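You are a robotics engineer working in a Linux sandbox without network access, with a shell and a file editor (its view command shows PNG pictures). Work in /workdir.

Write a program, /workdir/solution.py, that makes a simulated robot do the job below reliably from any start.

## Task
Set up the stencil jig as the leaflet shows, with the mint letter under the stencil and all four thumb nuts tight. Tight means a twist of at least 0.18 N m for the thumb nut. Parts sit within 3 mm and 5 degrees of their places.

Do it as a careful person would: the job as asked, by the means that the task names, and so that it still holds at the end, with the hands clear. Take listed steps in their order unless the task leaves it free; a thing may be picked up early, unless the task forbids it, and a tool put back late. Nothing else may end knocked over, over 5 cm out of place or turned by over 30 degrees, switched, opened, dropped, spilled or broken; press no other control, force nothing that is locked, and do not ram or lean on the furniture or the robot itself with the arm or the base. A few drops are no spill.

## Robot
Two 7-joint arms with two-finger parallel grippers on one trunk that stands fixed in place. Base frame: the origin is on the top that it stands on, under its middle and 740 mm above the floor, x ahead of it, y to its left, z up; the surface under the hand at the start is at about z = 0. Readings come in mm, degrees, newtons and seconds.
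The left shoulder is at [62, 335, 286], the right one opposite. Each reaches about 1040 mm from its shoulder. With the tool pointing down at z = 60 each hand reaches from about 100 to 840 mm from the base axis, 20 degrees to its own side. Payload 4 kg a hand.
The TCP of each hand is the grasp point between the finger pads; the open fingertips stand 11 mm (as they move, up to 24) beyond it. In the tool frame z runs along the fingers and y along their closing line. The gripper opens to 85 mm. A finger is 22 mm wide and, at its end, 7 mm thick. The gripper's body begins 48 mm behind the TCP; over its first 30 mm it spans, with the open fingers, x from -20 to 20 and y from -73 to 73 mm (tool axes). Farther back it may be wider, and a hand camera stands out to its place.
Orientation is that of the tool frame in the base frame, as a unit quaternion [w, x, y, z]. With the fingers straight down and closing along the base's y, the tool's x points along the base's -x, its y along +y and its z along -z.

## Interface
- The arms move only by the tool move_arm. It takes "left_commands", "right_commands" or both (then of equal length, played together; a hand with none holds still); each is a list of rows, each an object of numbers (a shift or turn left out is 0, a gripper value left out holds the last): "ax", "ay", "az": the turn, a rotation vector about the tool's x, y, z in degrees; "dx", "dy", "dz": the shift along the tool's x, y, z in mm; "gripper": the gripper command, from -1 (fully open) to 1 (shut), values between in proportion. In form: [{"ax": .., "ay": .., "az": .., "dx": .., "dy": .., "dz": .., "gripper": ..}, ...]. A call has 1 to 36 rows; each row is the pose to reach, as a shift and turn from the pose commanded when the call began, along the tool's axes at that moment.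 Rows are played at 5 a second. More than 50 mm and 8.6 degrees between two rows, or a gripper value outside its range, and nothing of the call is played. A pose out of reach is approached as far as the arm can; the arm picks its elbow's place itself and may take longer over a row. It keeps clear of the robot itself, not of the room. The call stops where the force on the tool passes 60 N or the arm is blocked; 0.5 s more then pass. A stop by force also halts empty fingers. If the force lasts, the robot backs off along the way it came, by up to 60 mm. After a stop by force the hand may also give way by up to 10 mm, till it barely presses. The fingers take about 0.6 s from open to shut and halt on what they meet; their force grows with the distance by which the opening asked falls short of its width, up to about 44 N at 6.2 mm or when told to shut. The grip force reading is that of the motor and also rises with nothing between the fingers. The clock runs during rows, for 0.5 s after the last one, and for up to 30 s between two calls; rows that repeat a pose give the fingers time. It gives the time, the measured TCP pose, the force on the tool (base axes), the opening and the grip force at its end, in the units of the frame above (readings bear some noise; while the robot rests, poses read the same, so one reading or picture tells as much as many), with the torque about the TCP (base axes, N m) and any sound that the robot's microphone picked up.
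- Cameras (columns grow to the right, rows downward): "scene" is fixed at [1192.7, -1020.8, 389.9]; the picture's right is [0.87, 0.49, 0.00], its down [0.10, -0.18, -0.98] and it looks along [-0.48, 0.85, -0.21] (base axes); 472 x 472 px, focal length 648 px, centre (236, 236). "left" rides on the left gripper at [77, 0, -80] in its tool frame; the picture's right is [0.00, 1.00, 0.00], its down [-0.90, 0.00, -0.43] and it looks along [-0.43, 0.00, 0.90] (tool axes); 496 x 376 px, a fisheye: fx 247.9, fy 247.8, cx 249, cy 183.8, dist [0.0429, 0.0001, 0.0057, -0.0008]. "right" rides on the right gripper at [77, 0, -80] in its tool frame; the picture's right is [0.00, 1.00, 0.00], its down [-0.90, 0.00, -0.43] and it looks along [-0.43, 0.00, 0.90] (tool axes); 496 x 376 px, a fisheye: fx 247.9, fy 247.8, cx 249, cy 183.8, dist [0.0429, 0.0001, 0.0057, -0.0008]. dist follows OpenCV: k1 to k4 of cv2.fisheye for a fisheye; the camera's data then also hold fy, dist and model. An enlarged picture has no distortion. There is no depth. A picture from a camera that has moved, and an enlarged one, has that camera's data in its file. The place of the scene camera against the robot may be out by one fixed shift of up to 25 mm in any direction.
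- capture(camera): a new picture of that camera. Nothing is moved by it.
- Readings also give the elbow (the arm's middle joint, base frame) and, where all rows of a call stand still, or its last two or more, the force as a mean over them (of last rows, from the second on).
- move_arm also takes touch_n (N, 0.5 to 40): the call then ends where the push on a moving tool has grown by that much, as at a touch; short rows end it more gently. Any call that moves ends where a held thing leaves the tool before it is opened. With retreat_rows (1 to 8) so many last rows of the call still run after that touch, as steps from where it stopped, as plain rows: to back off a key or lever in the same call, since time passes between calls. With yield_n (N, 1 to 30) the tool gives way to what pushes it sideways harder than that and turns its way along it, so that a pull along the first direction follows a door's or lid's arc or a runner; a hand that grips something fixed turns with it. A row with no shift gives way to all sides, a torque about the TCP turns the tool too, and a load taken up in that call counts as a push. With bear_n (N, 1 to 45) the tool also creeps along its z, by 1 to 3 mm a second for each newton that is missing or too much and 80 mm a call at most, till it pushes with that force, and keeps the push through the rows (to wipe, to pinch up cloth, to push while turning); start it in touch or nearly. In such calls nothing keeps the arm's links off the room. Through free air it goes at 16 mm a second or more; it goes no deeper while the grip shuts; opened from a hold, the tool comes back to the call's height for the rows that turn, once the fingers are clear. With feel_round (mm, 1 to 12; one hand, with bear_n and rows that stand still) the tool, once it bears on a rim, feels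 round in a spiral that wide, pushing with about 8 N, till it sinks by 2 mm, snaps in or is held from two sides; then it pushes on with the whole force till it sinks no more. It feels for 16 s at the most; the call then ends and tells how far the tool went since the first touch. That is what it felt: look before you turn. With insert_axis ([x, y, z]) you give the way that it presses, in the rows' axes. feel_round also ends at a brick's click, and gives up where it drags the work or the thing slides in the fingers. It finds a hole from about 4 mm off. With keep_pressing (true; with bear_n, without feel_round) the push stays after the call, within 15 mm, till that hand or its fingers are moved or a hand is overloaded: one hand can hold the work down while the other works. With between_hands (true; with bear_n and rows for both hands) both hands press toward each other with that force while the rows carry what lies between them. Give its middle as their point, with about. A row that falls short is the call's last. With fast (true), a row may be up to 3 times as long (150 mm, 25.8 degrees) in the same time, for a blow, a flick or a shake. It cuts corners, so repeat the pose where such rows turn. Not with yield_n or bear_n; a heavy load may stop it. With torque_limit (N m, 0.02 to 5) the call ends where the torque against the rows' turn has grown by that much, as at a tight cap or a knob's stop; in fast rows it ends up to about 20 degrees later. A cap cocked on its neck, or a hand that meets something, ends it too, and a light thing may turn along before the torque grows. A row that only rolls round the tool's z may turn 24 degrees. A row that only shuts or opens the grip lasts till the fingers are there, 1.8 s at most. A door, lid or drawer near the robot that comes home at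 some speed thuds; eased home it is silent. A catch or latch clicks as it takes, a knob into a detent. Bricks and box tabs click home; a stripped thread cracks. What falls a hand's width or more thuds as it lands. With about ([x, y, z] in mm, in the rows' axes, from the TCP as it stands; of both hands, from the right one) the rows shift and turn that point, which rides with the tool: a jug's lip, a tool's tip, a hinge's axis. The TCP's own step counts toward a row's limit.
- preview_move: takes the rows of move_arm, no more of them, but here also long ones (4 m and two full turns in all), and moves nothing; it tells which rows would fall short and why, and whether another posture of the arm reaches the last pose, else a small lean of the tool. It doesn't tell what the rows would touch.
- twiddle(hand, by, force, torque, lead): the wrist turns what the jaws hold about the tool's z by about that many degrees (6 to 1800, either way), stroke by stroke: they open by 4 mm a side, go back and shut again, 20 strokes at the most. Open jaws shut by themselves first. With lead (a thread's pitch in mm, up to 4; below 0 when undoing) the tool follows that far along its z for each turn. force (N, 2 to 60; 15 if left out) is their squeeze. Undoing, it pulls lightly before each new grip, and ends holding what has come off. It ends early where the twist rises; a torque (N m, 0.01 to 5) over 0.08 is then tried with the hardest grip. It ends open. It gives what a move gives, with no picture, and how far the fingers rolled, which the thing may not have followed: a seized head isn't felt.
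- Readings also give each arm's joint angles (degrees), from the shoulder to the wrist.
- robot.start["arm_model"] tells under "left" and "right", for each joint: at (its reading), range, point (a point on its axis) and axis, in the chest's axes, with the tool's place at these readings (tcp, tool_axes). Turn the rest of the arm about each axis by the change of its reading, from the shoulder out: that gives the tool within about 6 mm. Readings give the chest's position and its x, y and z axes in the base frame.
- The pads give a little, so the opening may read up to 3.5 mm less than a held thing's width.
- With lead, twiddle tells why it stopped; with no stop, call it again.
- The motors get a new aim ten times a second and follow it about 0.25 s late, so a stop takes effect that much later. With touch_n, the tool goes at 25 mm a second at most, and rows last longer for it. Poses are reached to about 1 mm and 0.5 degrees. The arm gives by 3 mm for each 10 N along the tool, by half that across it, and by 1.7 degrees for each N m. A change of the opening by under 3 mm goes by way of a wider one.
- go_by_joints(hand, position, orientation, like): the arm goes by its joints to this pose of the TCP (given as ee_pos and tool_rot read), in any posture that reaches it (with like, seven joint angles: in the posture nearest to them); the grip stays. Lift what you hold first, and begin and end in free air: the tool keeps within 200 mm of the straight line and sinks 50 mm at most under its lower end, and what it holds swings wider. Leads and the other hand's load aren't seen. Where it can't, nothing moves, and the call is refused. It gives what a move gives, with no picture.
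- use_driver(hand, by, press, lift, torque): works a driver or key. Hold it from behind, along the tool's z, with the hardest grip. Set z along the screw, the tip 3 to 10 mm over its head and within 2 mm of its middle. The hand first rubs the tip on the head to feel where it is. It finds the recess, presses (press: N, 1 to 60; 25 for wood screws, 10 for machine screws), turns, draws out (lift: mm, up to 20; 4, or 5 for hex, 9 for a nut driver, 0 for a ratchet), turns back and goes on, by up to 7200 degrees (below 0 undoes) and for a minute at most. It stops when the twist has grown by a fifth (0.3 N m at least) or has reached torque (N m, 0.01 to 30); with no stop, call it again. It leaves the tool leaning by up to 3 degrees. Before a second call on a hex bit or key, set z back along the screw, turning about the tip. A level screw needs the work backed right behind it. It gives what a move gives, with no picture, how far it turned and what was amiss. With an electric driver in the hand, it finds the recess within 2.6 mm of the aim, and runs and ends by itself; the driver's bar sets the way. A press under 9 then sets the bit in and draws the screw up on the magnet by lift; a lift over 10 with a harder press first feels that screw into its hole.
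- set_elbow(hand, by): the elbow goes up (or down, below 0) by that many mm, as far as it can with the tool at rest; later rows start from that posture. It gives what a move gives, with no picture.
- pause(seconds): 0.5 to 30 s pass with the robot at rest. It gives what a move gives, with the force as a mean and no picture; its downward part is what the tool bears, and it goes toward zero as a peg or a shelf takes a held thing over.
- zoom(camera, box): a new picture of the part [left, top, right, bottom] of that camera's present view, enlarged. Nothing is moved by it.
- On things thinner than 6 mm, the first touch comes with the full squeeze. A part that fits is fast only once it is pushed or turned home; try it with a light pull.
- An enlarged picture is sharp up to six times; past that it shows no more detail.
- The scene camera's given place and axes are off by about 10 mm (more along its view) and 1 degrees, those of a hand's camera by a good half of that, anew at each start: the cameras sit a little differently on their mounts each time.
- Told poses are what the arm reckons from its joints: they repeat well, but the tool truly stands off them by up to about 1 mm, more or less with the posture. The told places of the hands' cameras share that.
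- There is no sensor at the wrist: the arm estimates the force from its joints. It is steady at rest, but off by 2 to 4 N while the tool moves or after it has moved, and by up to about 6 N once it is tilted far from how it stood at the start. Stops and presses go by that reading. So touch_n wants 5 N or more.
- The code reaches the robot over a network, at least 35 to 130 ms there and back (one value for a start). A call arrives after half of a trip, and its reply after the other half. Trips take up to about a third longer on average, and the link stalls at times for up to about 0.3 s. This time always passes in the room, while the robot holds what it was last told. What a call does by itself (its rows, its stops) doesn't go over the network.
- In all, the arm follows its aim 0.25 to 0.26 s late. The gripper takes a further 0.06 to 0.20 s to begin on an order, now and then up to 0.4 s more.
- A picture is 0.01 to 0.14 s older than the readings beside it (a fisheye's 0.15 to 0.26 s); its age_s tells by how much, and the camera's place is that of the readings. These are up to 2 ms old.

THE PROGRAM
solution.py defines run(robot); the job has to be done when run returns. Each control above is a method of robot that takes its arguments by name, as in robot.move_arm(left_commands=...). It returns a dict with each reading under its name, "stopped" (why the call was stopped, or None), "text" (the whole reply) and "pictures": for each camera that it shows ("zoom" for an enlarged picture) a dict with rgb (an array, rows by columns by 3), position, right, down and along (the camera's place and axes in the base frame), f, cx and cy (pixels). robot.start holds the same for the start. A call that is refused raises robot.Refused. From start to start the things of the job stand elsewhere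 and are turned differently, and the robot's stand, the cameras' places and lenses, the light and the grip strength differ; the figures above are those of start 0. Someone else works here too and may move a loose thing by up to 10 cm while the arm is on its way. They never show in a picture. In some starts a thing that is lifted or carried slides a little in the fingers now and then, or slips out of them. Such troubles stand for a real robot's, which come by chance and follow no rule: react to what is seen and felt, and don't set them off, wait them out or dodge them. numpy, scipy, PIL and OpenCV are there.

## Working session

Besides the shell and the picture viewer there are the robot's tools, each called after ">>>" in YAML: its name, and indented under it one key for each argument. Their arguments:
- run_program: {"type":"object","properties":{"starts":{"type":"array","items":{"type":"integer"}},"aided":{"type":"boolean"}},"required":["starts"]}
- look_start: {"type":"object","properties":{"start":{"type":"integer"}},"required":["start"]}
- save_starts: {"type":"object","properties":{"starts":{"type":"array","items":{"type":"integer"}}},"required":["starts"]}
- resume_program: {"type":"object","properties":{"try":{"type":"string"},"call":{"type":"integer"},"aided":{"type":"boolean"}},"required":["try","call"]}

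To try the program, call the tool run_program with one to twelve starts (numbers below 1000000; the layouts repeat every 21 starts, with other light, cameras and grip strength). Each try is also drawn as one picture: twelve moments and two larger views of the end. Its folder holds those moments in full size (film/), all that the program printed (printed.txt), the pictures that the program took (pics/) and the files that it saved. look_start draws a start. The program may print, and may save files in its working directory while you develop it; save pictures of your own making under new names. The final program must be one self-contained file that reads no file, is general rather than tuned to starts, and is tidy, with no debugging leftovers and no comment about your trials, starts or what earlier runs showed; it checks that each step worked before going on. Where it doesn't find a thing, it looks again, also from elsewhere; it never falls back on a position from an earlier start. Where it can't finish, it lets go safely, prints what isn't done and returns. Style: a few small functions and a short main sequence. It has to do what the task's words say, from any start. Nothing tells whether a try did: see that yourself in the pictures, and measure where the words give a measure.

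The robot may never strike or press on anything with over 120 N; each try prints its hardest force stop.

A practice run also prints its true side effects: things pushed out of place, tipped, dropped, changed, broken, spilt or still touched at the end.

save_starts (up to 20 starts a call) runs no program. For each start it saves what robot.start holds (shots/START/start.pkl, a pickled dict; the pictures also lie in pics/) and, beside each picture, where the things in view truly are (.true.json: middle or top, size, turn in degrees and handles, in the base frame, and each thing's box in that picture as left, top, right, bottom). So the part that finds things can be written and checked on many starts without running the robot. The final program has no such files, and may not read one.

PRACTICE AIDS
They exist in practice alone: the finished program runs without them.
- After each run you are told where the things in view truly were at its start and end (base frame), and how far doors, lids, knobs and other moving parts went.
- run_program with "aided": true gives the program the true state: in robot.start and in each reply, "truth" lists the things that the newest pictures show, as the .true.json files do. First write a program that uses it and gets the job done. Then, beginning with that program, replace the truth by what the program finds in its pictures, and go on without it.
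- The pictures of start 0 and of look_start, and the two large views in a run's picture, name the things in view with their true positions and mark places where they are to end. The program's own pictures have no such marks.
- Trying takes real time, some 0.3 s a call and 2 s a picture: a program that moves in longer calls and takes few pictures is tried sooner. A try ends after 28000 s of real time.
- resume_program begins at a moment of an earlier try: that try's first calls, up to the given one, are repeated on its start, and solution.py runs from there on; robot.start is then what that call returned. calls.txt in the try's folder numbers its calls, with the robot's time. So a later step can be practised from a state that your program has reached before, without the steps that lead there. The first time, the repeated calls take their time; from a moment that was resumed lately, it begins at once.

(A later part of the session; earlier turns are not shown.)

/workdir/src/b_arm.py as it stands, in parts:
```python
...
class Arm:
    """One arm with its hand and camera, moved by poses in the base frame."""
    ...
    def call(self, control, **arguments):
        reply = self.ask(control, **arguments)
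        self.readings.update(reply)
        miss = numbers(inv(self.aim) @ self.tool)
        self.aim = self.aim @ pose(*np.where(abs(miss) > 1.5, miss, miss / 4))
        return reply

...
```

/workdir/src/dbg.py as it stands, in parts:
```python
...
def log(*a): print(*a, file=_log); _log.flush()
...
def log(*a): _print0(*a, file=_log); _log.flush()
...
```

>>> run_program:
  starts: [160,161,162,163,165,166,167,1003,2017,3011,4021,5009]

```text
start 160: the program ran to its end; ended at 1167 s after 285 calls; force stops 0; side effects: none; picture: runs/032_start160/film.png
truly, at the start (base frame, mm): stencil jig middle [460.0, -30.0, 33.0], turned 90.0 degrees; side rail middle [484.0, 128.0, 9.0], turned 89.0 degrees; end stop middle [575.0, 312.0, 8.0], turned 113.0 degrees; side rail middle [464.0, 221.0, 9.0], turned 90.0 degrees; end stop middle [261.0, 270.0, 8.0], turned 69.0 degrees; small serif letter middle [542.0, -414.0, 9.0], turned 80.0 degrees; stencil frame middle [450.0, -258.0, 7.0], turned 90.0 degrees; thumb nut middle [648.0, -214.0, 10.0], turned 52.0 degrees; thumb nut middle [647.0, -53.0, 10.0], turned 117.0 degrees; thumb nut middle [649.0, 0.0, 10.0], turned 76.0 degrees; thumb nut middle [660.0, 197.0, 10.0], turned 87.0 degrees; leaflet middle [188.0, -12.0, 133.0], turned 83.0 degrees
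truly, at the end (base frame, mm): stencil jig middle [461.0, -30.0, 33.0], turned 90.0 degrees; side rail middle [461.0, -92.0, 35.0], turned 89.0 degrees; end stop middle [533.0, -31.0, 34.0], turned 90.0 degrees; side rail middle [462.0, 30.0, 35.0], turned 90.0 degrees; small serif letter middle [461.0, -31.0, 35.0], turned 90.0 degrees; stencil frame middle [462.0, -31.0, 50.0], turned 90.0 degrees; thumb nut middle [541.0, -92.0, 66.0], turned 9.0 degrees; thumb nut middle [381.0, -91.0, 66.0], turned 71.0 degrees; thumb nut middle [541.0, 30.0, 66.0], turned 31.0 degrees; thumb nut middle [381.0, 31.0, 66.0], turned 63.0 degrees

start 161: the program ran to its end; ended at 1199 s after 314 calls; force stops 0; side effects: none; picture: runs/032_start161/film.png
truly, at the start (base frame, mm): stencil jig middle [460.0, -30.0, 33.0], turned 90.0 degrees; side rail middle [464.0, 148.0, 9.0], turned 99.0 degrees; end stop middle [430.0, 348.0, 8.0], turned 93.0 degrees; side rail middle [413.0, 225.0, 9.0], turned 83.0 degrees; end stop middle [379.0, 332.0, 8.0], turned 96.0 degrees; small serif letter middle [466.0, -408.0, 9.0], turned 90.0 degrees; stencil frame middle [444.0, -250.0, 7.0], turned 89.0 degrees; thumb nut middle [601.0, -281.0, 10.0], turned 94.0 degrees; thumb nut middle [621.0, -126.0, 10.0], turned 81.0 degrees; thumb nut middle [619.0, 76.0, 10.0], turned 95.0 degrees; thumb nut middle [561.0, 228.0, 10.0], turned 67.0 degrees
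truly, at the end (base frame, mm): stencil jig middle [461.0, -30.0, 33.0], turned 90.0 degrees; side rail middle [460.0, -91.0, 35.0], turned 90.0 degrees; end stop middle [533.0, -30.0, 34.0], turned 90.0 degrees; side rail middle [460.0, 31.0, 35.0], turned 90.0 degrees; small serif letter middle [461.0, -30.0, 35.0], turned 90.0 degrees; stencil frame middle [461.0, -30.0, 50.0], turned 90.0 degrees; thumb nut middle [541.0, -91.0, 66.0], turned 58.0 degrees; thumb nut middle [540.0, 31.0, 66.0], turned 42.0 degrees; thumb nut middle [381.0, -91.0, 66.0], turned 52.0 degrees; thumb nut middle [380.0, 31.0, 66.0], turned 30.0 degrees
Setback: the thumb nut is no longer where it was.

start 162: the program ran to its end; ended at 1177 s after 292 calls; force stops 0; side effects: none; picture: runs/032_start162/film.png
truly, at the start (base frame, mm): stencil jig middle [460.0, -30.0, 33.0], turned 90.0 degrees; side rail middle [459.0, 133.0, 9.0], turned 97.0 degrees; end stop middle [471.0, 351.0, 8.0], turned 93.0 degrees; side rail middle [415.0, 219.0, 9.0], turned 100.0 degrees; end stop middle [334.0, 310.0, 8.0], turned 87.0 degrees; small serif letter middle [455.0, -419.0, 9.0], turned 80.0 degrees; stencil frame middle [436.0, -247.0, 7.0], turned 88.0 degrees; thumb nut middle [635.0, -256.0, 10.0], turned 86.0 degrees; thumb nut middle [616.0, -103.0, 10.0], turned 62.0 degrees; thumb nut middle [657.0, 88.0, 10.0], turned 89.0 degrees; thumb nut middle [608.0, 197.0, 10.0], turned 91.0 degrees; leaflet middle [185.0, 28.0, 133.0], turned 96.0 degrees
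truly, at the end (base frame, mm): stencil jig middle [461.0, -30.0, 33.0], turned 90.0 degrees; side rail middle [461.0, -91.0, 35.0], turned 90.0 degrees; end stop middle [533.0, -31.0, 34.0], turned 90.0 degrees; side rail middle [462.0, 30.0, 35.0], turned 90.0 degrees; small serif letter middle [462.0, -30.0, 35.0], turned 90.0 degrees; stencil frame middle [461.0, -30.0, 50.0], turned 90.0 degrees; thumb nut middle [541.0, -91.0, 66.0], turned 52.0 degrees; thumb nut middle [541.0, 31.0, 66.0], turned 25.0 degrees; thumb nut middle [381.0, -90.0, 66.0], turned 55.0 degrees; thumb nut middle [381.0, 32.0, 66.0], turned 58.0 degrees

start 163: the program ran to its end; ended at 1228 s after 302 calls; force stops 0; side effects: none; picture: runs/032_start163/film.png
truly, at the start (base frame, mm): stencil jig middle [460.0, -130.0, 33.0], turned 90.0 degrees; side rail middle [440.0, 42.0, 9.0], turned 90.0 degrees; end stop middle [528.0, 212.0, 8.0], turned 61.0 degrees; side rail middle [464.0, 113.0, 9.0], turned 92.0 degrees; end stop middle [341.0, 207.0, 8.0], turned 75.0 degrees; small serif letter middle [428.0, -502.0, 9.0], turned 70.0 degrees; stencil frame middle [476.0, -345.0, 7.0], turned 92.0 degrees; thumb nut middle [624.0, -315.0, 10.0], turned 128.0 degrees; thumb nut middle [619.0, -212.0, 10.0], turned 77.0 degrees; thumb nut middle [655.0, -37.0, 10.0], turned 73.0 degrees; thumb nut middle [649.0, 72.0, 10.0], turned 112.0 degrees; leaflet middle [191.0, -13.0, 133.0], turned 88.0 degrees
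truly, at the end (base frame, mm): stencil jig middle [459.0, -130.0, 33.0], turned 90.0 degrees; side rail middle [459.0, -191.0, 35.0], turned 90.0 degrees; end stop middle [532.0, -130.0, 34.0], turned 90.0 degrees; side rail middle [460.0, -70.0, 35.0], turned 90.0 degrees; small serif letter middle [460.0, -130.0, 35.0], turned 90.0 degrees; stencil frame middle [460.0, -130.0, 50.0], turned 90.0 degrees; thumb nut middle [539.0, -191.0, 66.0], turned 92.0 degrees; thumb nut middle [379.0, -191.0, 66.0], turned 35.0 degrees; thumb nut middle [539.0, -69.0, 66.0], turned 31.0 degrees; thumb nut middle [379.0, -69.0, 66.0], turned 73.0 degrees
Setback: the left arm was stopped in row 10 (left hand): the held thing left the tool; the commanded pose is now the measured one.

start 165: the program ran to its end; ended at 1185 s after 295 calls; force stops 0; side effects: none; picture: runs/032_start165/film.png
truly, at the start (base frame, mm): stencil jig middle [460.0, 70.0, 33.0], turned 90.0 degrees; side rail middle [463.0, 249.0, 9.0], turned 96.0 degrees; end stop middle [526.0, 404.0, 8.0], turned 53.0 degrees; side rail middle [448.0, 326.0, 9.0], turned 87.0 degrees; end stop middle [272.0, 289.0, 8.0], turned 72.0 degrees; small serif letter middle [351.0, -319.0, 9.0], turned 81.0 degrees; stencil frame middle [466.0, -145.0, 7.0], turned 92.0 degrees; thumb nut middle [605.0, -138.0, 10.0], turned 118.0 degrees; thumb nut middle [649.0, 63.0, 10.0], turned 119.0 degrees; thumb nut middle [657.0, 128.0, 10.0], turned 82.0 degrees; thumb nut middle [644.0, 267.0, 10.0], turned 118.0 degrees; leaflet middle [202.0, -6.0, 133.0], turned 93.0 degrees
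truly, at the end (base frame, mm): stencil jig middle [460.0, 71.0, 33.0], turned 90.0 degrees; side rail middle [460.0, 10.0, 35.0], turned 90.0 degrees; side rail middle [461.0, 132.0, 35.0], turned 90.0 degrees; small serif letter middle [460.0, 71.0, 35.0], turned 90.0 degrees; stencil frame middle [460.0, 71.0, 50.0], turned 90.0 degrees; thumb nut middle [540.0, 10.0, 66.0], turned 78.0 degrees; thumb nut middle [540.0, 132.0, 66.0], turned 75.0 degrees; thumb nut middle [380.0, 10.0, 66.0], turned 38.0 degrees; thumb nut middle [380.0, 132.0, 66.0], turned 78.0 degrees
Setback: the thumb nut is no longer where it was.

start 166: the program ran to its end; ended at 1161 s after 290 calls; force stops 0; side effects: none; picture: runs/032_start166/film.png
truly, at the start (base frame, mm): stencil jig middle [460.0, 70.0, 33.0], turned 90.0 degrees; side rail middle [464.0, 233.0, 9.0], turned 87.0 degrees; end stop middle [499.0, 437.0, 8.0], turned 53.0 degrees; side rail middle [532.0, 331.0, 9.0], turned 93.0 degrees; end stop middle [362.0, 386.0, 8.0], turned 127.0 degrees; small serif letter middle [426.0, -333.0, 9.0], turned 118.0 degrees; stencil frame middle [466.0, -155.0, 7.0], turned 96.0 degrees; thumb nut middle [646.0, -140.0, 10.0], turned 53.0 degrees; thumb nut middle [649.0, 54.0, 10.0], turned 109.0 degrees; thumb nut middle [648.0, 213.0, 10.0], turned 106.0 degrees; thumb nut middle [626.0, 265.0, 10.0], turned 96.0 degrees; leaflet middle [181.0, 35.0, 133.0], turned 83.0 degrees
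truly, at the end (base frame, mm): stencil jig middle [462.0, 70.0, 33.0], turned 90.0 degrees; side rail middle [463.0, 8.0, 35.0], turned 90.0 degrees; side rail middle [463.0, 131.0, 35.0], turned 90.0 degrees; end stop middle [534.0, 70.0, 34.0], turned 90.0 degrees; small serif letter middle [462.0, 70.0, 35.0], turned 90.0 degrees; stencil frame middle [462.0, 70.0, 50.0], turned 90.0 degrees; thumb nut middle [542.0, 9.0, 66.0], turned 9.0 degrees; thumb nut middle [382.0, 9.0, 66.0], turned 66.0 degrees; thumb nut middle [542.0, 131.0, 66.0], turned 58.0 degrees; thumb nut middle [382.0, 131.0, 66.0], turned 49.0 degrees

start 167: the program ran to its end; ended at 1196 s after 297 calls; force stops 0; side effects: none; picture: runs/032_start167/film.png
truly, at the start (base frame, mm): stencil jig middle [460.0, 70.0, 33.0], turned 90.0 degrees; side rail middle [452.0, 243.0, 9.0], turned 90.0 degrees; end stop middle [444.0, 447.0, 8.0], turned 84.0 degrees; side rail middle [384.0, 316.0, 9.0], turned 85.0 degrees; end stop middle [391.0, 399.0, 8.0], turned 110.0 degrees; small serif letter middle [459.0, -344.0, 9.0], turned 65.0 degrees; stencil frame middle [445.0, -149.0, 7.0], turned 86.0 degrees; thumb nut middle [585.0, -179.0, 10.0], turned 87.0 degrees; thumb nut middle [646.0, -6.0, 10.0], turned 105.0 degrees; thumb nut middle [652.0, 197.0, 10.0], turned 53.0 degrees; thumb nut middle [600.0, 287.0, 10.0], turned 114.0 degrees; leaflet middle [210.0, -40.0, 133.0], turned 96.0 degrees
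truly, at the end (base frame, mm): stencil jig middle [459.0, 70.0, 33.0], turned 90.0 degrees; side rail middle [460.0, 8.0, 35.0], turned 90.0 degrees; side rail middle [459.0, 130.0, 35.0], turned 90.0 degrees; small serif letter middle [460.0, 70.0, 35.0], turned 90.0 degrees; stencil frame middle [459.0, 70.0, 50.0], turned 90.0 degrees; thumb nut middle [540.0, 9.0, 66.0], turned 42.0 degrees; thumb nut middle [380.0, 9.0, 66.0], turned 57.0 degrees; thumb nut middle [539.0, 131.0, 66.0], turned 5.0 degrees; thumb nut middle [379.0, 131.0, 66.0], turned 69.0 degrees
Setback: the stencil frame is no longer where it was.

start 1003: the program ran to its end; ended at 1472 s after 421 calls; force stops 0; side effects: none; picture: runs/032_start1003/film.png
truly, at the start (base frame, mm): stencil jig middle [460.0, -130.0, 33.0], turned 90.0 degrees; side rail middle [440.0, 42.0, 9.0], turned 90.0 degrees; end stop middle [528.0, 212.0, 8.0], turned 61.0 degrees; side rail middle [464.0, 112.0, 9.0], turned 92.0 degrees; end stop middle [341.0, 207.0, 8.0], turned 75.0 degrees; small serif letter middle [428.0, -502.0, 9.0], turned 70.0 degrees; stencil frame middle [476.0, -345.0, 7.0], turned 92.0 degrees; thumb nut middle [624.0, -316.0, 10.0], turned 128.0 degrees; thumb nut middle [619.0, -213.0, 10.0], turned 77.0 degrees; thumb nut middle [655.0, -37.0, 10.0], turned 73.0 degrees; thumb nut middle [649.0, 72.0, 10.0], turned 112.0 degrees; leaflet middle [191.0, -14.0, 133.0], turned 88.0 degrees
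truly, at the end (base frame, mm): stencil jig middle [461.0, -130.0, 33.0], turned 90.0 degrees; side rail middle [460.0, -191.0, 35.0], turned 90.0 degrees; end stop middle [533.0, -131.0, 34.0], turned 89.0 degrees; side rail middle [461.0, -70.0, 35.0], turned 90.0 degrees; small serif letter middle [461.0, -130.0, 35.0], turned 90.0 degrees; stencil frame middle [461.0, -130.0, 50.0], turned 90.0 degrees; thumb nut middle [541.0, -192.0, 66.0], turned 87.0 degrees; thumb nut middle [381.0, -69.0, 66.0], turned 27.0 degrees; thumb nut middle [381.0, -191.0, 66.0], turned 180.0 degrees; thumb nut middle [541.0, -70.0, 66.0], turned -70.0 degrees
Setback: the left arm was stopped in row 11 (left hand): the held thing left the tool; the commanded pose is now the measured one.
Setback: the end stop is askew in the fingers.
Setback: the side rail is no longer where it was.
Setback: the thumb nut has left its stud.
Setback: the thumb nut is askew in the fingers.

start 2017: the program ran to its end; ended at 1214 s after 303 calls; force stops 0; side effects: none; picture: runs/032_start2017/film.png
truly, at the start (base frame, mm): stencil jig middle [460.0, 70.0, 33.0], turned 90.0 degrees; side rail middle [422.0, 244.0, 9.0], turned 82.0 degrees; end stop middle [528.0, 450.0, 8.0], turned 105.0 degrees; side rail middle [452.0, 330.0, 9.0], turned 85.0 degrees; end stop middle [295.0, 381.0, 8.0], turned 73.0 degrees; small serif letter middle [438.0, -351.0, 9.0], turned 96.0 degrees; stencil frame middle [473.0, -157.0, 7.0], turned 89.0 degrees; thumb nut middle [621.0, -18.0, 10.0], turned 76.0 degrees; thumb nut middle [605.0, -106.0, 10.0], turned 113.0 degrees; thumb nut middle [654.0, 211.0, 10.0], turned 94.0 degrees; thumb nut middle [613.0, 142.0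, 10.0], turned 74.0 degrees; leaflet middle [182.0, -16.0, 133.0], turned 95.0 degrees
truly, at the end (base frame, mm): stencil jig middle [459.0, 69.0, 33.0], turned 90.0 degrees; side rail middle [459.0, 8.0, 35.0], turned 90.0 degrees; end stop middle [530.0, 70.0, 34.0], turned 91.0 degrees; side rail middle [459.0, 130.0, 35.0], turned 91.0 degrees; small serif letter middle [459.0, 69.0, 35.0], turned 90.0 degrees; stencil frame middle [459.0, 70.0, 50.0], turned 91.0 degrees; thumb nut middle [379.0, 8.0, 66.0], turned 19.0 degrees; thumb nut middle [539.0, 9.0, 66.0], turned 72.0 degrees; thumb nut middle [378.0, 130.0, 66.0], turned 65.0 degrees; thumb nut middle [538.0, 131.0, 66.0], turned 23.0 degrees

start 3011: the program ran to its end; ended at 1211 s after 308 calls; force stops 0; side effects: none; picture: runs/032_start3011/film.png
truly, at the start (base frame, mm): stencil jig middle [460.0, -30.0, 33.0], turned 90.0 degrees; side rail middle [412.0, 162.0, 9.0], turned 89.0 degrees; end stop middle [319.0, 286.0, 8.0], turned 92.0 degrees; side rail middle [461.0, 229.0, 9.0], turned 94.0 degrees; end stop middle [428.0, 325.0, 8.0], turned 118.0 degrees; small serif letter middle [318.0, -420.0, 9.0], turned 104.0 degrees; stencil frame middle [473.0, -259.0, 7.0], turned 87.0 degrees; thumb nut middle [644.0, -215.0, 10.0], turned 113.0 degrees; thumb nut middle [625.0, -113.0, 10.0], turned 61.0 degrees; thumb nut middle [607.0, 77.0, 10.0], turned 83.0 degrees; thumb nut middle [612.0, 185.0, 10.0], turned 113.0 degrees; leaflet middle [170.0, -3.0, 133.0], turned 89.0 degrees
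truly, at the end (base frame, mm): stencil jig middle [460.0, -31.0, 33.0], turned 90.0 degrees; side rail middle [461.0, -91.0, 35.0], turned 91.0 degrees; end stop middle [533.0, -30.0, 34.0], turned 90.0 degrees; side rail middle [460.0, 30.0, 35.0], turned 90.0 degrees; small serif letter middle [461.0, -30.0, 35.0], turned 90.0 degrees; stencil frame middle [460.0, -31.0, 50.0], turned 90.0 degrees; thumb nut middle [541.0, -91.0, 66.0], turned 71.0 degrees; thumb nut middle [381.0, -92.0, 66.0], turned 18.0 degrees; thumb nut middle [540.0, 31.0, 66.0], turned 40.0 degrees; thumb nut middle [380.0, 30.0, 66.0], turned 69.0 degrees
Setback: the end stop is no longer where it was.

start 4021: the program ran to its end; ended at 1159 s after 276 calls; force stops 0; side effects: none; picture: runs/032_start4021/film.png
truly, at the start (base frame, mm): stencil jig middle [460.0, -30.0, 33.0], turned 90.0 degrees; side rail middle [463.0, 162.0, 9.0], turned 87.0 degrees; end stop middle [497.0, 327.0, 8.0], turned 106.0 degrees; side rail middle [467.0, 236.0, 9.0], turned 89.0 degrees; end stop middle [374.0, 337.0, 8.0], turned 77.0 degrees; small serif letter middle [342.0, -404.0, 9.0], turned 83.0 degrees; stencil frame middle [442.0, -251.0, 7.0], turned 88.0 degrees; thumb nut middle [571.0, -253.0, 10.0], turned 84.0 degrees; thumb nut middle [615.0, -151.0, 10.0], turned 127.0 degrees; thumb nut middle [617.0, 21.0, 10.0], turned 88.0 degrees; thumb nut middle [641.0, 82.0, 10.0], turned 120.0 degrees; leaflet middle [221.0, 38.0, 133.0], turned 90.0 degrees
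truly, at the end (base frame, mm): stencil jig middle [460.0, -30.0, 33.0], turned 90.0 degrees; side rail middle [460.0, -91.0, 35.0], turned 90.0 degrees; side rail middle [461.0, 31.0, 35.0], turned 90.0 degrees; small serif letter middle [461.0, -30.0, 35.0], turned 90.0 degrees; stencil frame middle [460.0, -30.0, 50.0], turned 90.0 degrees; thumb nut middle [540.0, -90.0, 66.0], turned 44.0 degrees; thumb nut middle [380.0, -91.0, 66.0], turned 92.0 degrees; thumb nut middle [540.0, 32.0, 66.0], turned 42.0 degrees; thumb nut middle [380.0, 31.0, 66.0], turned 80.0 degrees

start 5009: the program ran to its end; ended at 1352 s after 368 calls; force stops 0; side effects: none; picture: runs/032_start5009/film.png
truly, at the start (base frame, mm): stencil jig middle [460.0, -30.0, 33.0], turned 90.0 degrees; side rail middle [438.0, 136.0, 9.0], turned 85.0 degrees; end stop middle [476.0, 321.0, 8.0], turned 108.0 degrees; side rail middle [455.0, 223.0, 9.0], turned 89.0 degrees; end stop middle [328.0, 298.0, 8.0], turned 92.0 degrees; small serif letter middle [493.0, -422.0, 9.0], turned 81.0 degrees; stencil frame middle [433.0, -256.0, 7.0], turned 84.0 degrees; thumb nut middle [653.0, -260.0, 10.0], turned 85.0 degrees; thumb nut middle [585.0, -236.0, 10.0], turned 83.0 degrees; thumb nut middle [657.0, 53.0, 10.0], turned 108.0 degrees; thumb nut middle [597.0, 158.0, 10.0], turned 70.0 degrees; leaflet middle [213.0, 5.0, 133.0], turned 90.0 degrees
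truly, at the end (base frame, mm): stencil jig middle [460.0, -29.0, 33.0], turned 90.0 degrees; side rail middle [460.0, -91.0, 35.0], turned 90.0 degrees; side rail middle [460.0, 31.0, 35.0], turned 90.0 degrees; end stop middle [532.0, -30.0, 34.0], turned 90.0 degrees; small serif letter middle [461.0, -29.0, 35.0], turned 90.0 degrees; stencil frame middle [460.0, -29.0, 50.0], turned 90.0 degrees; thumb nut middle [540.0, -91.0, 66.0], turned 43.0 degrees; thumb nut middle [380.0, -90.0, 66.0], turned 37.0 degrees; thumb nut middle [540.0, 31.0, 66.0], turned 62.0 degrees; thumb nut middle [380.0, 32.0, 66.0], turned 29.0 degrees
Setback: the end stop has slipped out.
Setback: the end stop is askew in the fingers.
Setback: the end stop has slipped out.
```

```bash
cd /workdir && ls runs/030_start155/pics | head -8; ls runs/030_start155/pics | wc -l; head -c 1500 runs/030_start155/calls.txt; echo; grep -n twiddle runs/030_start155/calls.txt | head -6 | cut -c1-300
```

```text
000_left.json
000_left.png
000_right.json
000_right.png
000_scene.json
000_scene.png
008_right.json
008_right.png
258
1 1.0 s move_arm
2 7.8 s go_by_joints
3 8.8 s move_arm
4 16.4 s go_by_joints
5 19.8 s move_arm
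6 20.0 s capture
7 21.8 s move_arm
8 21.9 s capture
9 25.0 s move_arm
10 25.1 s capture
11 28.2 s move_arm
12 28.3 s capture
13 31.4 s move_arm
14 31.5 s capture
15 34.5 s move_arm
16 34.6 s capture
17 38.0 s move_arm
18 41.4 s move_arm
19 41.6 s capture
20 43.6 s move_arm
21 43.7 s capture
22 46.7 s move_arm
23 46.8 s capture
24 49.9 s move_arm
25 50.0 s capture
26 53.0 s move_arm
27 53.2 s capture
28 56.2 s move_arm
29 56.4 s capture
30 58.6 s move_arm
31 58.7 s capture
32 64.1 s move_arm
33 64.2 s capture
34 68.1 s move_arm
35 68.2 s capture
36 70.0 s move_arm
37 71.0 s move_arm
38 76.1 s move_arm
39 76.2 s capture
40 76.3 s zoom
41 78.0 s move_arm
42 78.2 s capture
43 78.3 s zoom
44 80.5 s move_arm
45 81.5 s move_arm
46 82.9 s move_arm
47 83.1 s capture
48 83.2 s zoom
49 86.9 s move_arm
50 87.0 s capture
51 92.2 s move_arm
52 92.3 s capture
53 96.2 s move_arm
54 96.3 s capture
55 98.2 s move_arm
56 99.4 s move_arm
57 105.2 s move_arm
58 105.4 s capture
59 105.5 s zoom
60 107.3 s move_arm
61 107.4 s capture
62 107.6 s zoom
63 109.7 s move_arm
64 110.9 s move_arm
65 112.4 s move_arm
66 112.5 s capture
67 112.6 s zoom
68 116.4 s move_arm
69 116.5 s capture
70 121.4 s move_arm
71 124.5 s move_arm
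72 124.6 s capture
73 128.5 s move_arm
74 128.6 s capture
75 130.5 s move_arm
76 132.2 s move_arm
77 138.2 s move_arm
78 138.3 s capture
79 138.5 s zoom
80 140.2 s move_arm
81 140.4 s captu
183:183 328.7 s twiddle
185:185 392.4 s twiddle
187:187 448.0 s twiddle
189:189 462.0 s twiddle
191:191 475.0 s twiddle
230:230 590.0 s twiddle
```

```bash
cd /workdir && awk '{printf "%s:%s:%s ", $1, int($2), substr($4,1,2)} END {print ""}' runs/032_start1003/calls.txt | cut -c1900-; cat src/xr.py; cat runs/032_start1003/printed.txt
```

```text
189:351:zo 190:353:mo 191:353:ca 192:353:zo 193:356:mo 194:358:mo 195:359:mo 196:359:ca 197:359:zo 198:361:mo 199:361:ca 200:366:mo 201:369:mo 202:369:ca 203:373:mo 204:373:ca 205:374:mo 206:375:mo 207:379:mo 208:379:ca 209:379:zo 210:380:mo 211:380:ca 212:380:zo 213:383:mo 214:384:mo 215:385:mo 216:385:ca 217:385:zo 218:388:mo 219:388:ca 220:391:mo 221:391:ca 222:394:mo 223:394:ca 224:396:mo 225:397:mo 226:401:mo 227:401:ca 228:401:zo 229:402:mo 230:402:ca 231:402:zo 232:404:mo 233:404:ca 234:404:zo 235:405:mo 236:405:ca 237:405:zo 238:407:mo 239:407:ca 240:407:zo 241:408:mo 242:408:ca 243:408:zo 244:409:mo 245:411:mo 246:412:mo 247:415:mo 248:475:tw 249:478:mo 250:540:tw 251:543:mo 252:596:tw 253:597:mo 254:609:tw 255:610:mo 256:621:tw 257:622:mo 258:624:mo 259:624:ca 260:624:zo 261:626:mo 262:626:ca 263:629:mo 264:633:mo 265:633:ca 266:636:mo 267:636:ca 268:638:mo 269:639:mo 270:643:mo 271:643:ca 272:643:zo 273:645:mo 274:646:ca 275:646:zo 276:647:mo 277:647:ca 278:647:zo 279:648:mo 280:648:ca 281:648:zo 282:649:mo 283:651:mo 284:653:mo 285:655:mo 286:704:tw 287:705:mo 288:706:mo 289:710:mo 290:710:ca 291:712:mo 292:712:ca 293:716:mo 294:719:mo 295:719:ca 296:719:zo 297:721:mo 298:721:ca 299:721:zo 300:723:mo 301:723:ca 302:727:mo 303:727:ca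 304:729:mo 305:730:mo 306:733:mo 307:733:ca 308:733:zo 309:736:mo 310:736:ca 311:736:zo 312:737:mo 313:739:mo 314:740:mo 315:743:mo 316:803:tw 317:806:mo 318:868:tw 319:871:mo 320:924:tw 321:925:mo 322:939:tw 323:941:mo 324:953:tw 325:954:mo 326:956:mo 327:956:ca 328:956:zo 329:958:mo 330:958:ca 331:962:mo 332:962:ca 333:966:mo 334:966:ca 335:967:mo 336:968:mo 337:972:mo 338:972:ca 339:972:zo 340:974:mo 341:974:ca 342:974:zo 343:975:mo 344:975:ca 345:976:zo 346:976:mo 347:979:mo 348:980:mo 349:982:mo 350:1043:tw 351:1046:mo 352:1107:tw 353:1110:mo 354:1164:tw 355:1165:mo 356:1177:tw 357:1178:mo 358:1190:tw 359:1190:mo 360:1192:mo 361:1192:ca 362:1192:zo 363:1194:mo 364:1194:ca 365:1197:mo 366:1197:ca 367:1201:mo 368:1201:ca 369:1203:mo 370:1204:mo 371:1207:mo 372:1207:ca 373:1207:zo 374:1210:mo 375:1210:ca 376:1210:zo 377:1215:mo 378:1216:mo 379:1222:mo 380:1223:mo 381:1224:mo 382:1228:mo 383:1228:ca 384:1230:mo 385:1230:ca 386:1233:mo 387:1233:ca 388:1233:zo 389:1234:mo 390:1234:ca 391:1235:zo 392:1239:mo 393:1239:ca 394:1243:mo 395:1243:ca 396:1244:mo 397:1246:mo 398:1250:mo 399:1250:ca 400:1250:zo 401:1253:mo 402:1253:ca 403:1253:zo 404:1254:mo 405:1256:mo 406:1257:mo 407:1259:mo 408:1319:tw 409:1322:mo 410:1383:tw 411:1386:mo 412:1440:tw 413:1442:mo 414:1453:tw 415:1454:mo 416:1466:tw 417:1467:mo 418:1469:mo 419:1469:ca 420:1469:zo 421:1472:mo 
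# development only: goes on from a moment of an earlier try
def run(robot):
    import glob
    readings = dict(robot.start)
    arms = [Arm(robot, "right", readings), Arm(robot, "left", readings)]
    key = min(RESUME, key=lambda k: abs(RESUME[k][0] - readings['t'])); _, n, limit = RESUME[key]
    del STEPS[limit:]
    for l in open(f'/workdir/runs/{key}/log.txt'):
        if l.startswith('#'): who = l.split()[2]
        if 'fit ' in l and 'calibrate' not in l:
            k = int(l.split('[')[1].split(']')[0].split(',')[0])
            arms[who == 'l'].mount = pickle.load(open(f'/workdir/runs/{key}/v{k:03d}.pk', 'rb'))[3]
    arms.sort(key=lambda a: abs(a.tool[1, 3]) > 450 and a.tool[2, 3] > 280)
    job = Job(*arms, STEPS[:n])
    job.jig = find_jig(job.arm)[0]
    first = [1]
    def step(job):
        if first: first.pop(); raise Failure('resumed')
        do_next_step(job)
    while job.to_do() and persist(job, step, job): pass
    persist(job, park, job.arm)
Setback: the left arm was stopped in row 11 (left hand): the held thing left the tool; the commanded pose is now the measured one.
Setback: the end stop is askew in the fingers.
Setback: the side rail is no longer where it was.
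Setback: the thumb nut has left its stud.
Setback: the thumb nut is askew in the fingers.
```

View /workdir/runs/032_start1003/film.png

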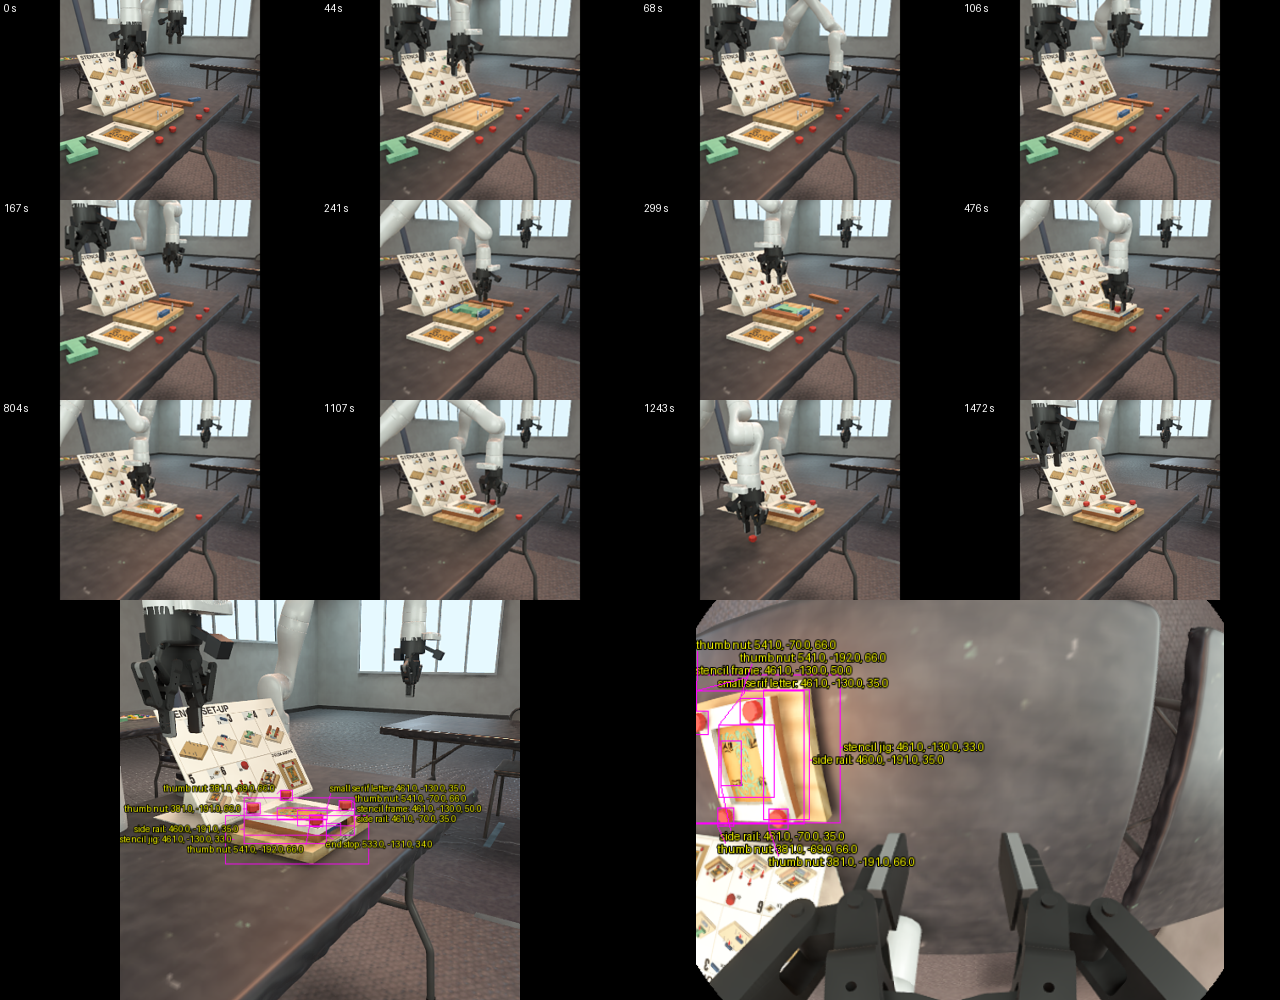

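```bash
cd /workdir && cat > pm.py <<'E'
import sys,glob
from PIL import Image,ImageDraw
run=glob.glob('/workdir/runs/'+sys.argv[1])[0];ims=[]
for n in sys.argv[2:]:
    for f in glob.glob(f'{run}/pics/{int(n):03d}_*.png'):
        im=Image.open(f).convert('RGB');im.thumbnail((496,400));ImageDraw.Draw(im).text((4,4),f.split('/')[-1],fill=(255,255,0));ims.append(im)
M=Image.new('RGB',(496*4,400*((len(ims)+3)//4)))
for i,im in enumerate(ims): M.paste(im,(i%4*496,i//4*400))
M.save('/workdir/v/a.png')
E
ls runs/032_start1003/pics | grep png | tr '\n' ' ' | cut -c1600-
```

```text
.png 313_zoom.png 315_left.png 316_zoom.png 318_left.png 319_zoom.png 321_left.png 322_zoom.png 332_left.png 334_left.png 337_right.png 338_zoom.png 340_right.png 341_zoom.png 343_right.png 345_right.png 349_right.png 350_zoom.png 352_right.png 353_zoom.png 373_right.png 374_zoom.png 376_right.png 378_right.png 380_right.png 384_right.png 385_zoom.png 388_right.png 389_zoom.png 391_right.png 392_zoom.png 411_right.png 412_zoom.png 414_right.png 416_right.png 418_right.png 422_right.png 423_zoom.png 425_right.png 426_zoom.png 433_right.png 435_right.png 437_right.png 438_zoom.png 440_right.png 441_zoom.png 443_right.png 446_right.png 450_right.png 451_zoom.png 453_right.png 454_zoom.png 472_right.png 473_zoom.png 
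```

```bash
cd /workdir && python3 pm.py 032_start1003 312 313 316 319 321 322 334 338 341 350 353 423 426 438 441 454
```

```text
(no output)
```

View /workdir/v/a.png

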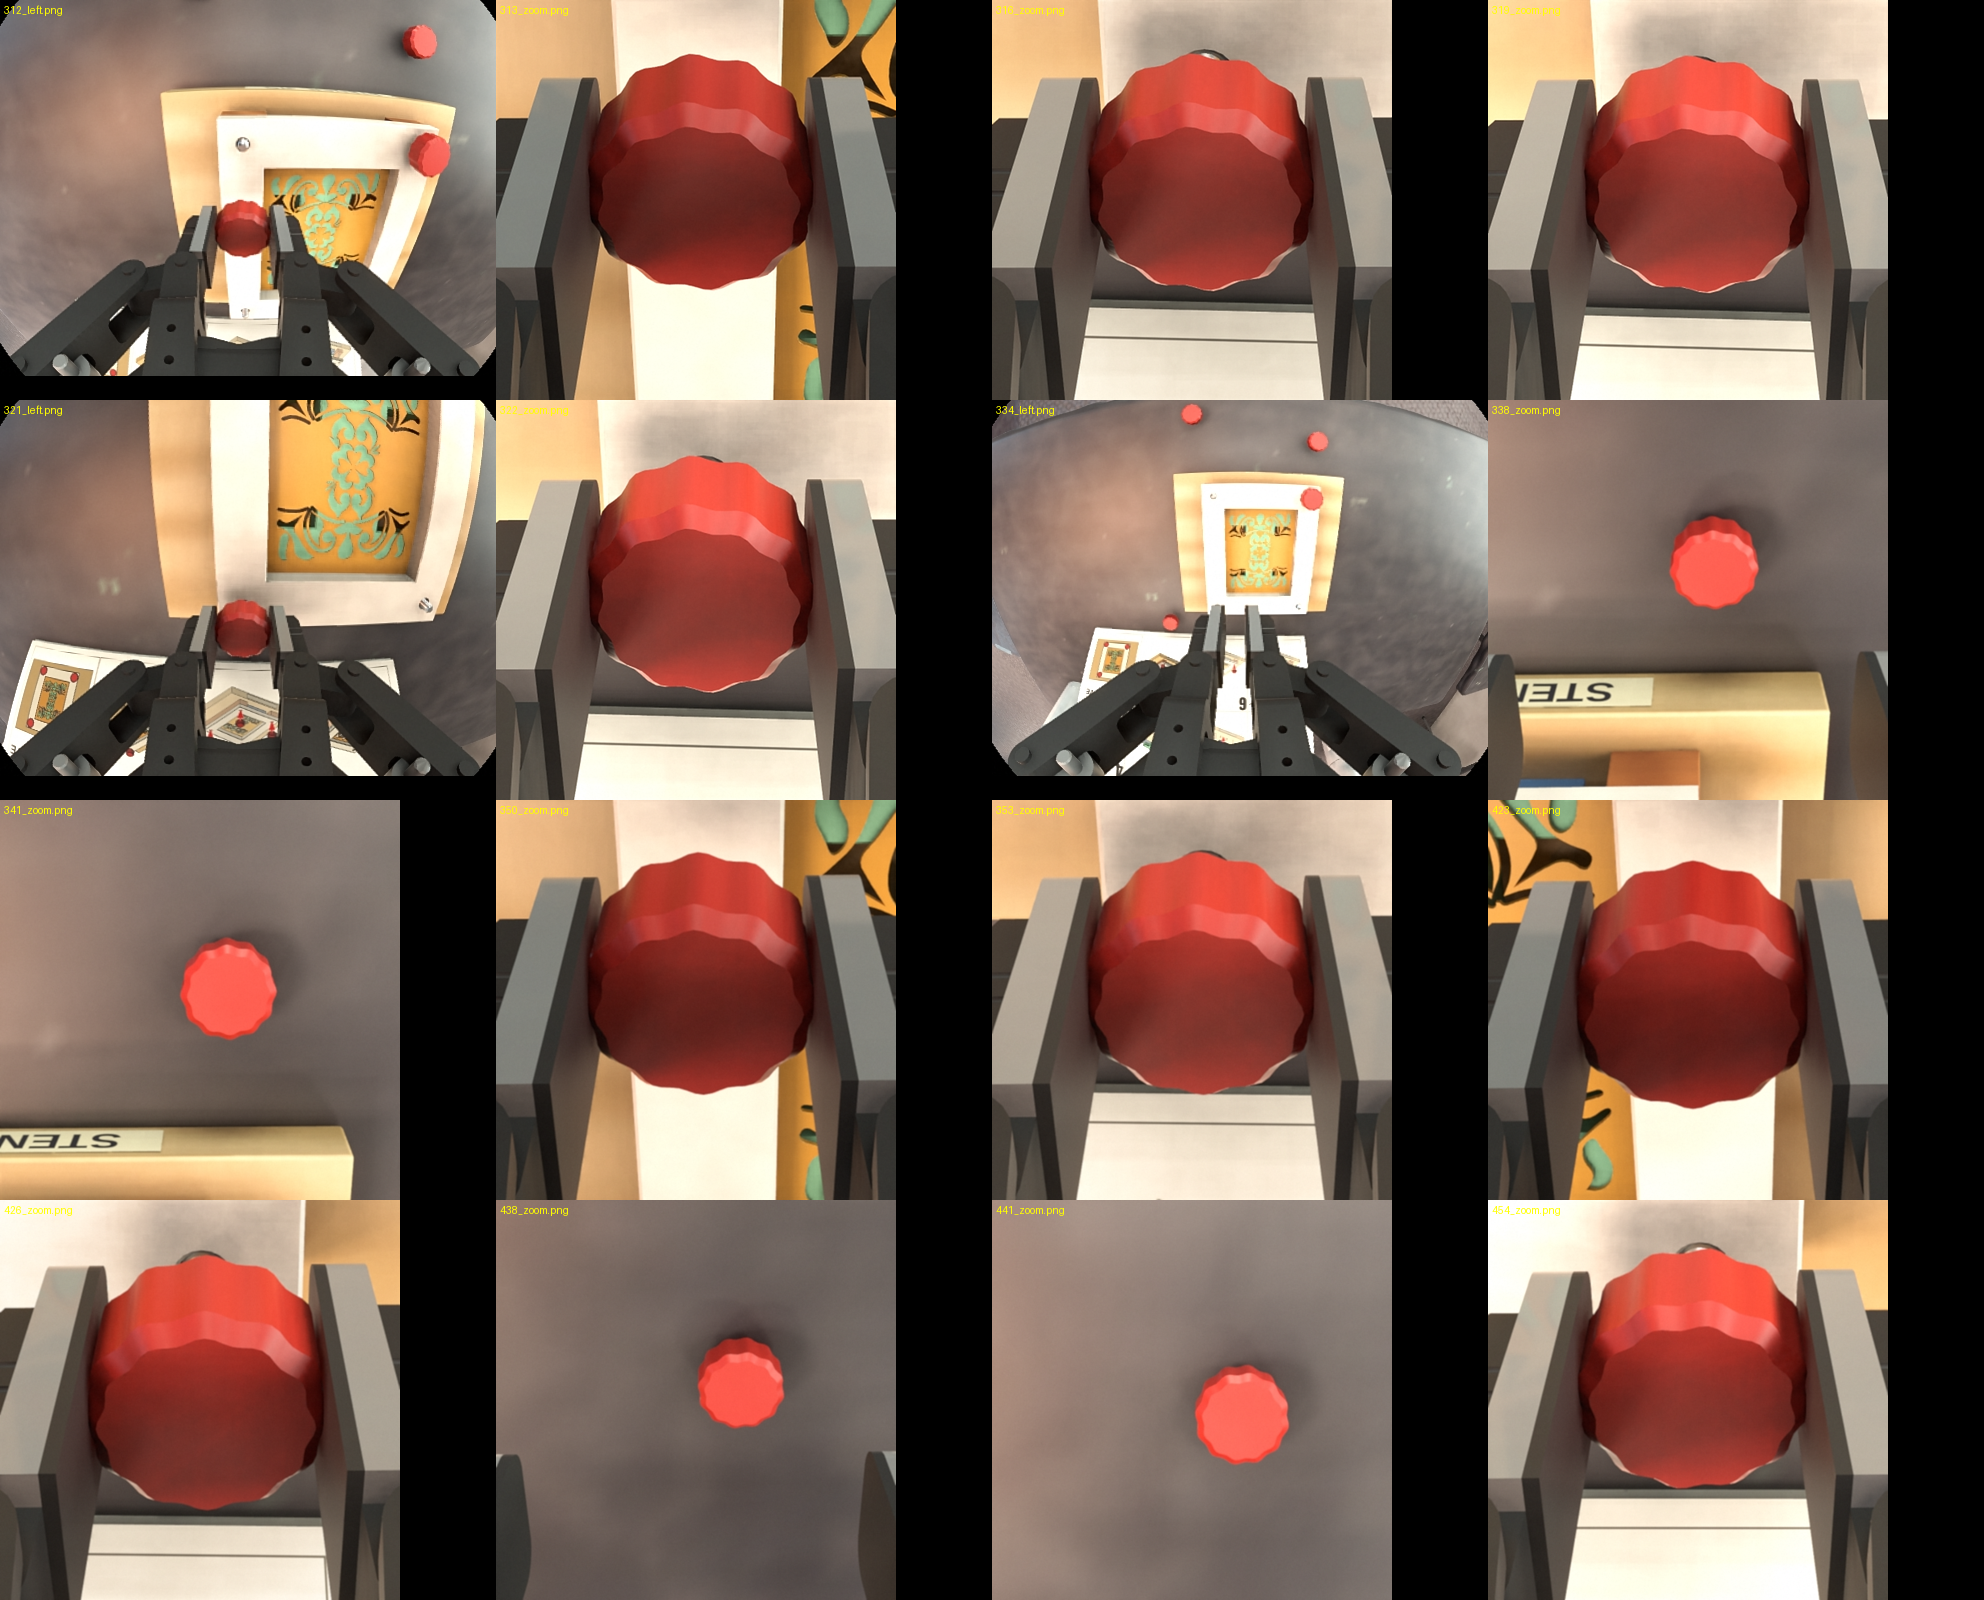

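```bash
cd /workdir && cp solution.py old/final_030.py && cat > src/x10.py <<'E'


def run(robot):
    readings = dict(robot.start)
    arm = Arm(robot, "left", readings)
    log(robot.start['text'][:900])
    def tr():
        r = robot.capture(camera='left')
        robot.zoom(camera='left', box=[190, 170, 300, 280])
        robot.zoom(camera='scene', box=[190, 215, 270, 275])
        for t in r['truth'] if isinstance(r['truth'], list) else sum(r['truth'].values(), []):
            if 'nut' in str(t.get('name')) or 'jig' in str(t.get('name')): log('   ', str(t)[:300])
    tr()
    for k in range(5):
        r = arm.call("twiddle", hand='left', by=170, torque=0.25, lead=1.0)
        tr()
        if r['stopped'] and 'nothing' in r['stopped']: break
E
cat src/a_vision.py src/b_arm.py src/c_job.py src/dbg.py src/x10.py > solution.py; grep -n truth src/x9.py | head -5
```

```text
12:        T = arm.robot.capture(camera=arm.name)['truth']; _N['calls'] += 1
22:    T = arm.robot.capture(camera=arm.name)['truth']; _N['calls'] += 1
```

>>> resume_program:
  try: "032_start1003"
  call: 285
  aided: true

```text
start 1003: the program ran to its end; ended at 747 s after 23 calls; force stops 0; side effects: none; picture: runs/033_start1003/film.png
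truly, at the start (base frame, mm): stencil jig middle [460.0, -130.0, 33.0], turned 90.0 degrees; side rail middle [440.0, 42.0, 9.0], turned 90.0 degrees; end stop middle [528.0, 212.0, 8.0], turned 61.0 degrees; side rail middle [464.0, 112.0, 9.0], turned 92.0 degrees; end stop middle [341.0, 207.0, 8.0], turned 75.0 degrees; small serif letter middle [428.0, -502.0, 9.0], turned 70.0 degrees; stencil frame middle [476.0, -345.0, 7.0], turned 92.0 degrees; thumb nut middle [624.0, -316.0, 10.0], turned 128.0 degrees; thumb nut middle [619.0, -213.0, 10.0], turned 77.0 degrees; thumb nut middle [655.0, -37.0, 10.0], turned 73.0 degrees; thumb nut middle [649.0, 72.0, 10.0], turned 112.0 degrees; leaflet middle [191.0, -14.0, 133.0], turned 88.0 degrees
truly, at the end (base frame, mm): stencil jig middle [461.0, -131.0, 33.0], turned 90.0 degrees; side rail middle [460.0, -192.0, 35.0], turned 90.0 degrees; end stop middle [533.0, -131.0, 34.0], turned 89.0 degrees; side rail middle [461.0, -70.0, 35.0], turned 90.0 degrees; small serif letter middle [462.0, -131.0, 35.0], turned 90.0 degrees; stencil frame middle [461.0, -130.0, 50.0], turned 90.0 degrees; thumb nut middle [541.0, -192.0, 66.0], turned 86.0 degrees; thumb nut middle [619.0, -213.0, 10.0], turned 77.0 degrees; thumb nut middle [655.0, -37.0, 10.0], turned 73.0 degrees; thumb nut middle [381.0, -69.0, 71.0], turned -25.0 degrees; leaflet middle [191.0, -14.0, 133.0], turned 88.0 degrees
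```

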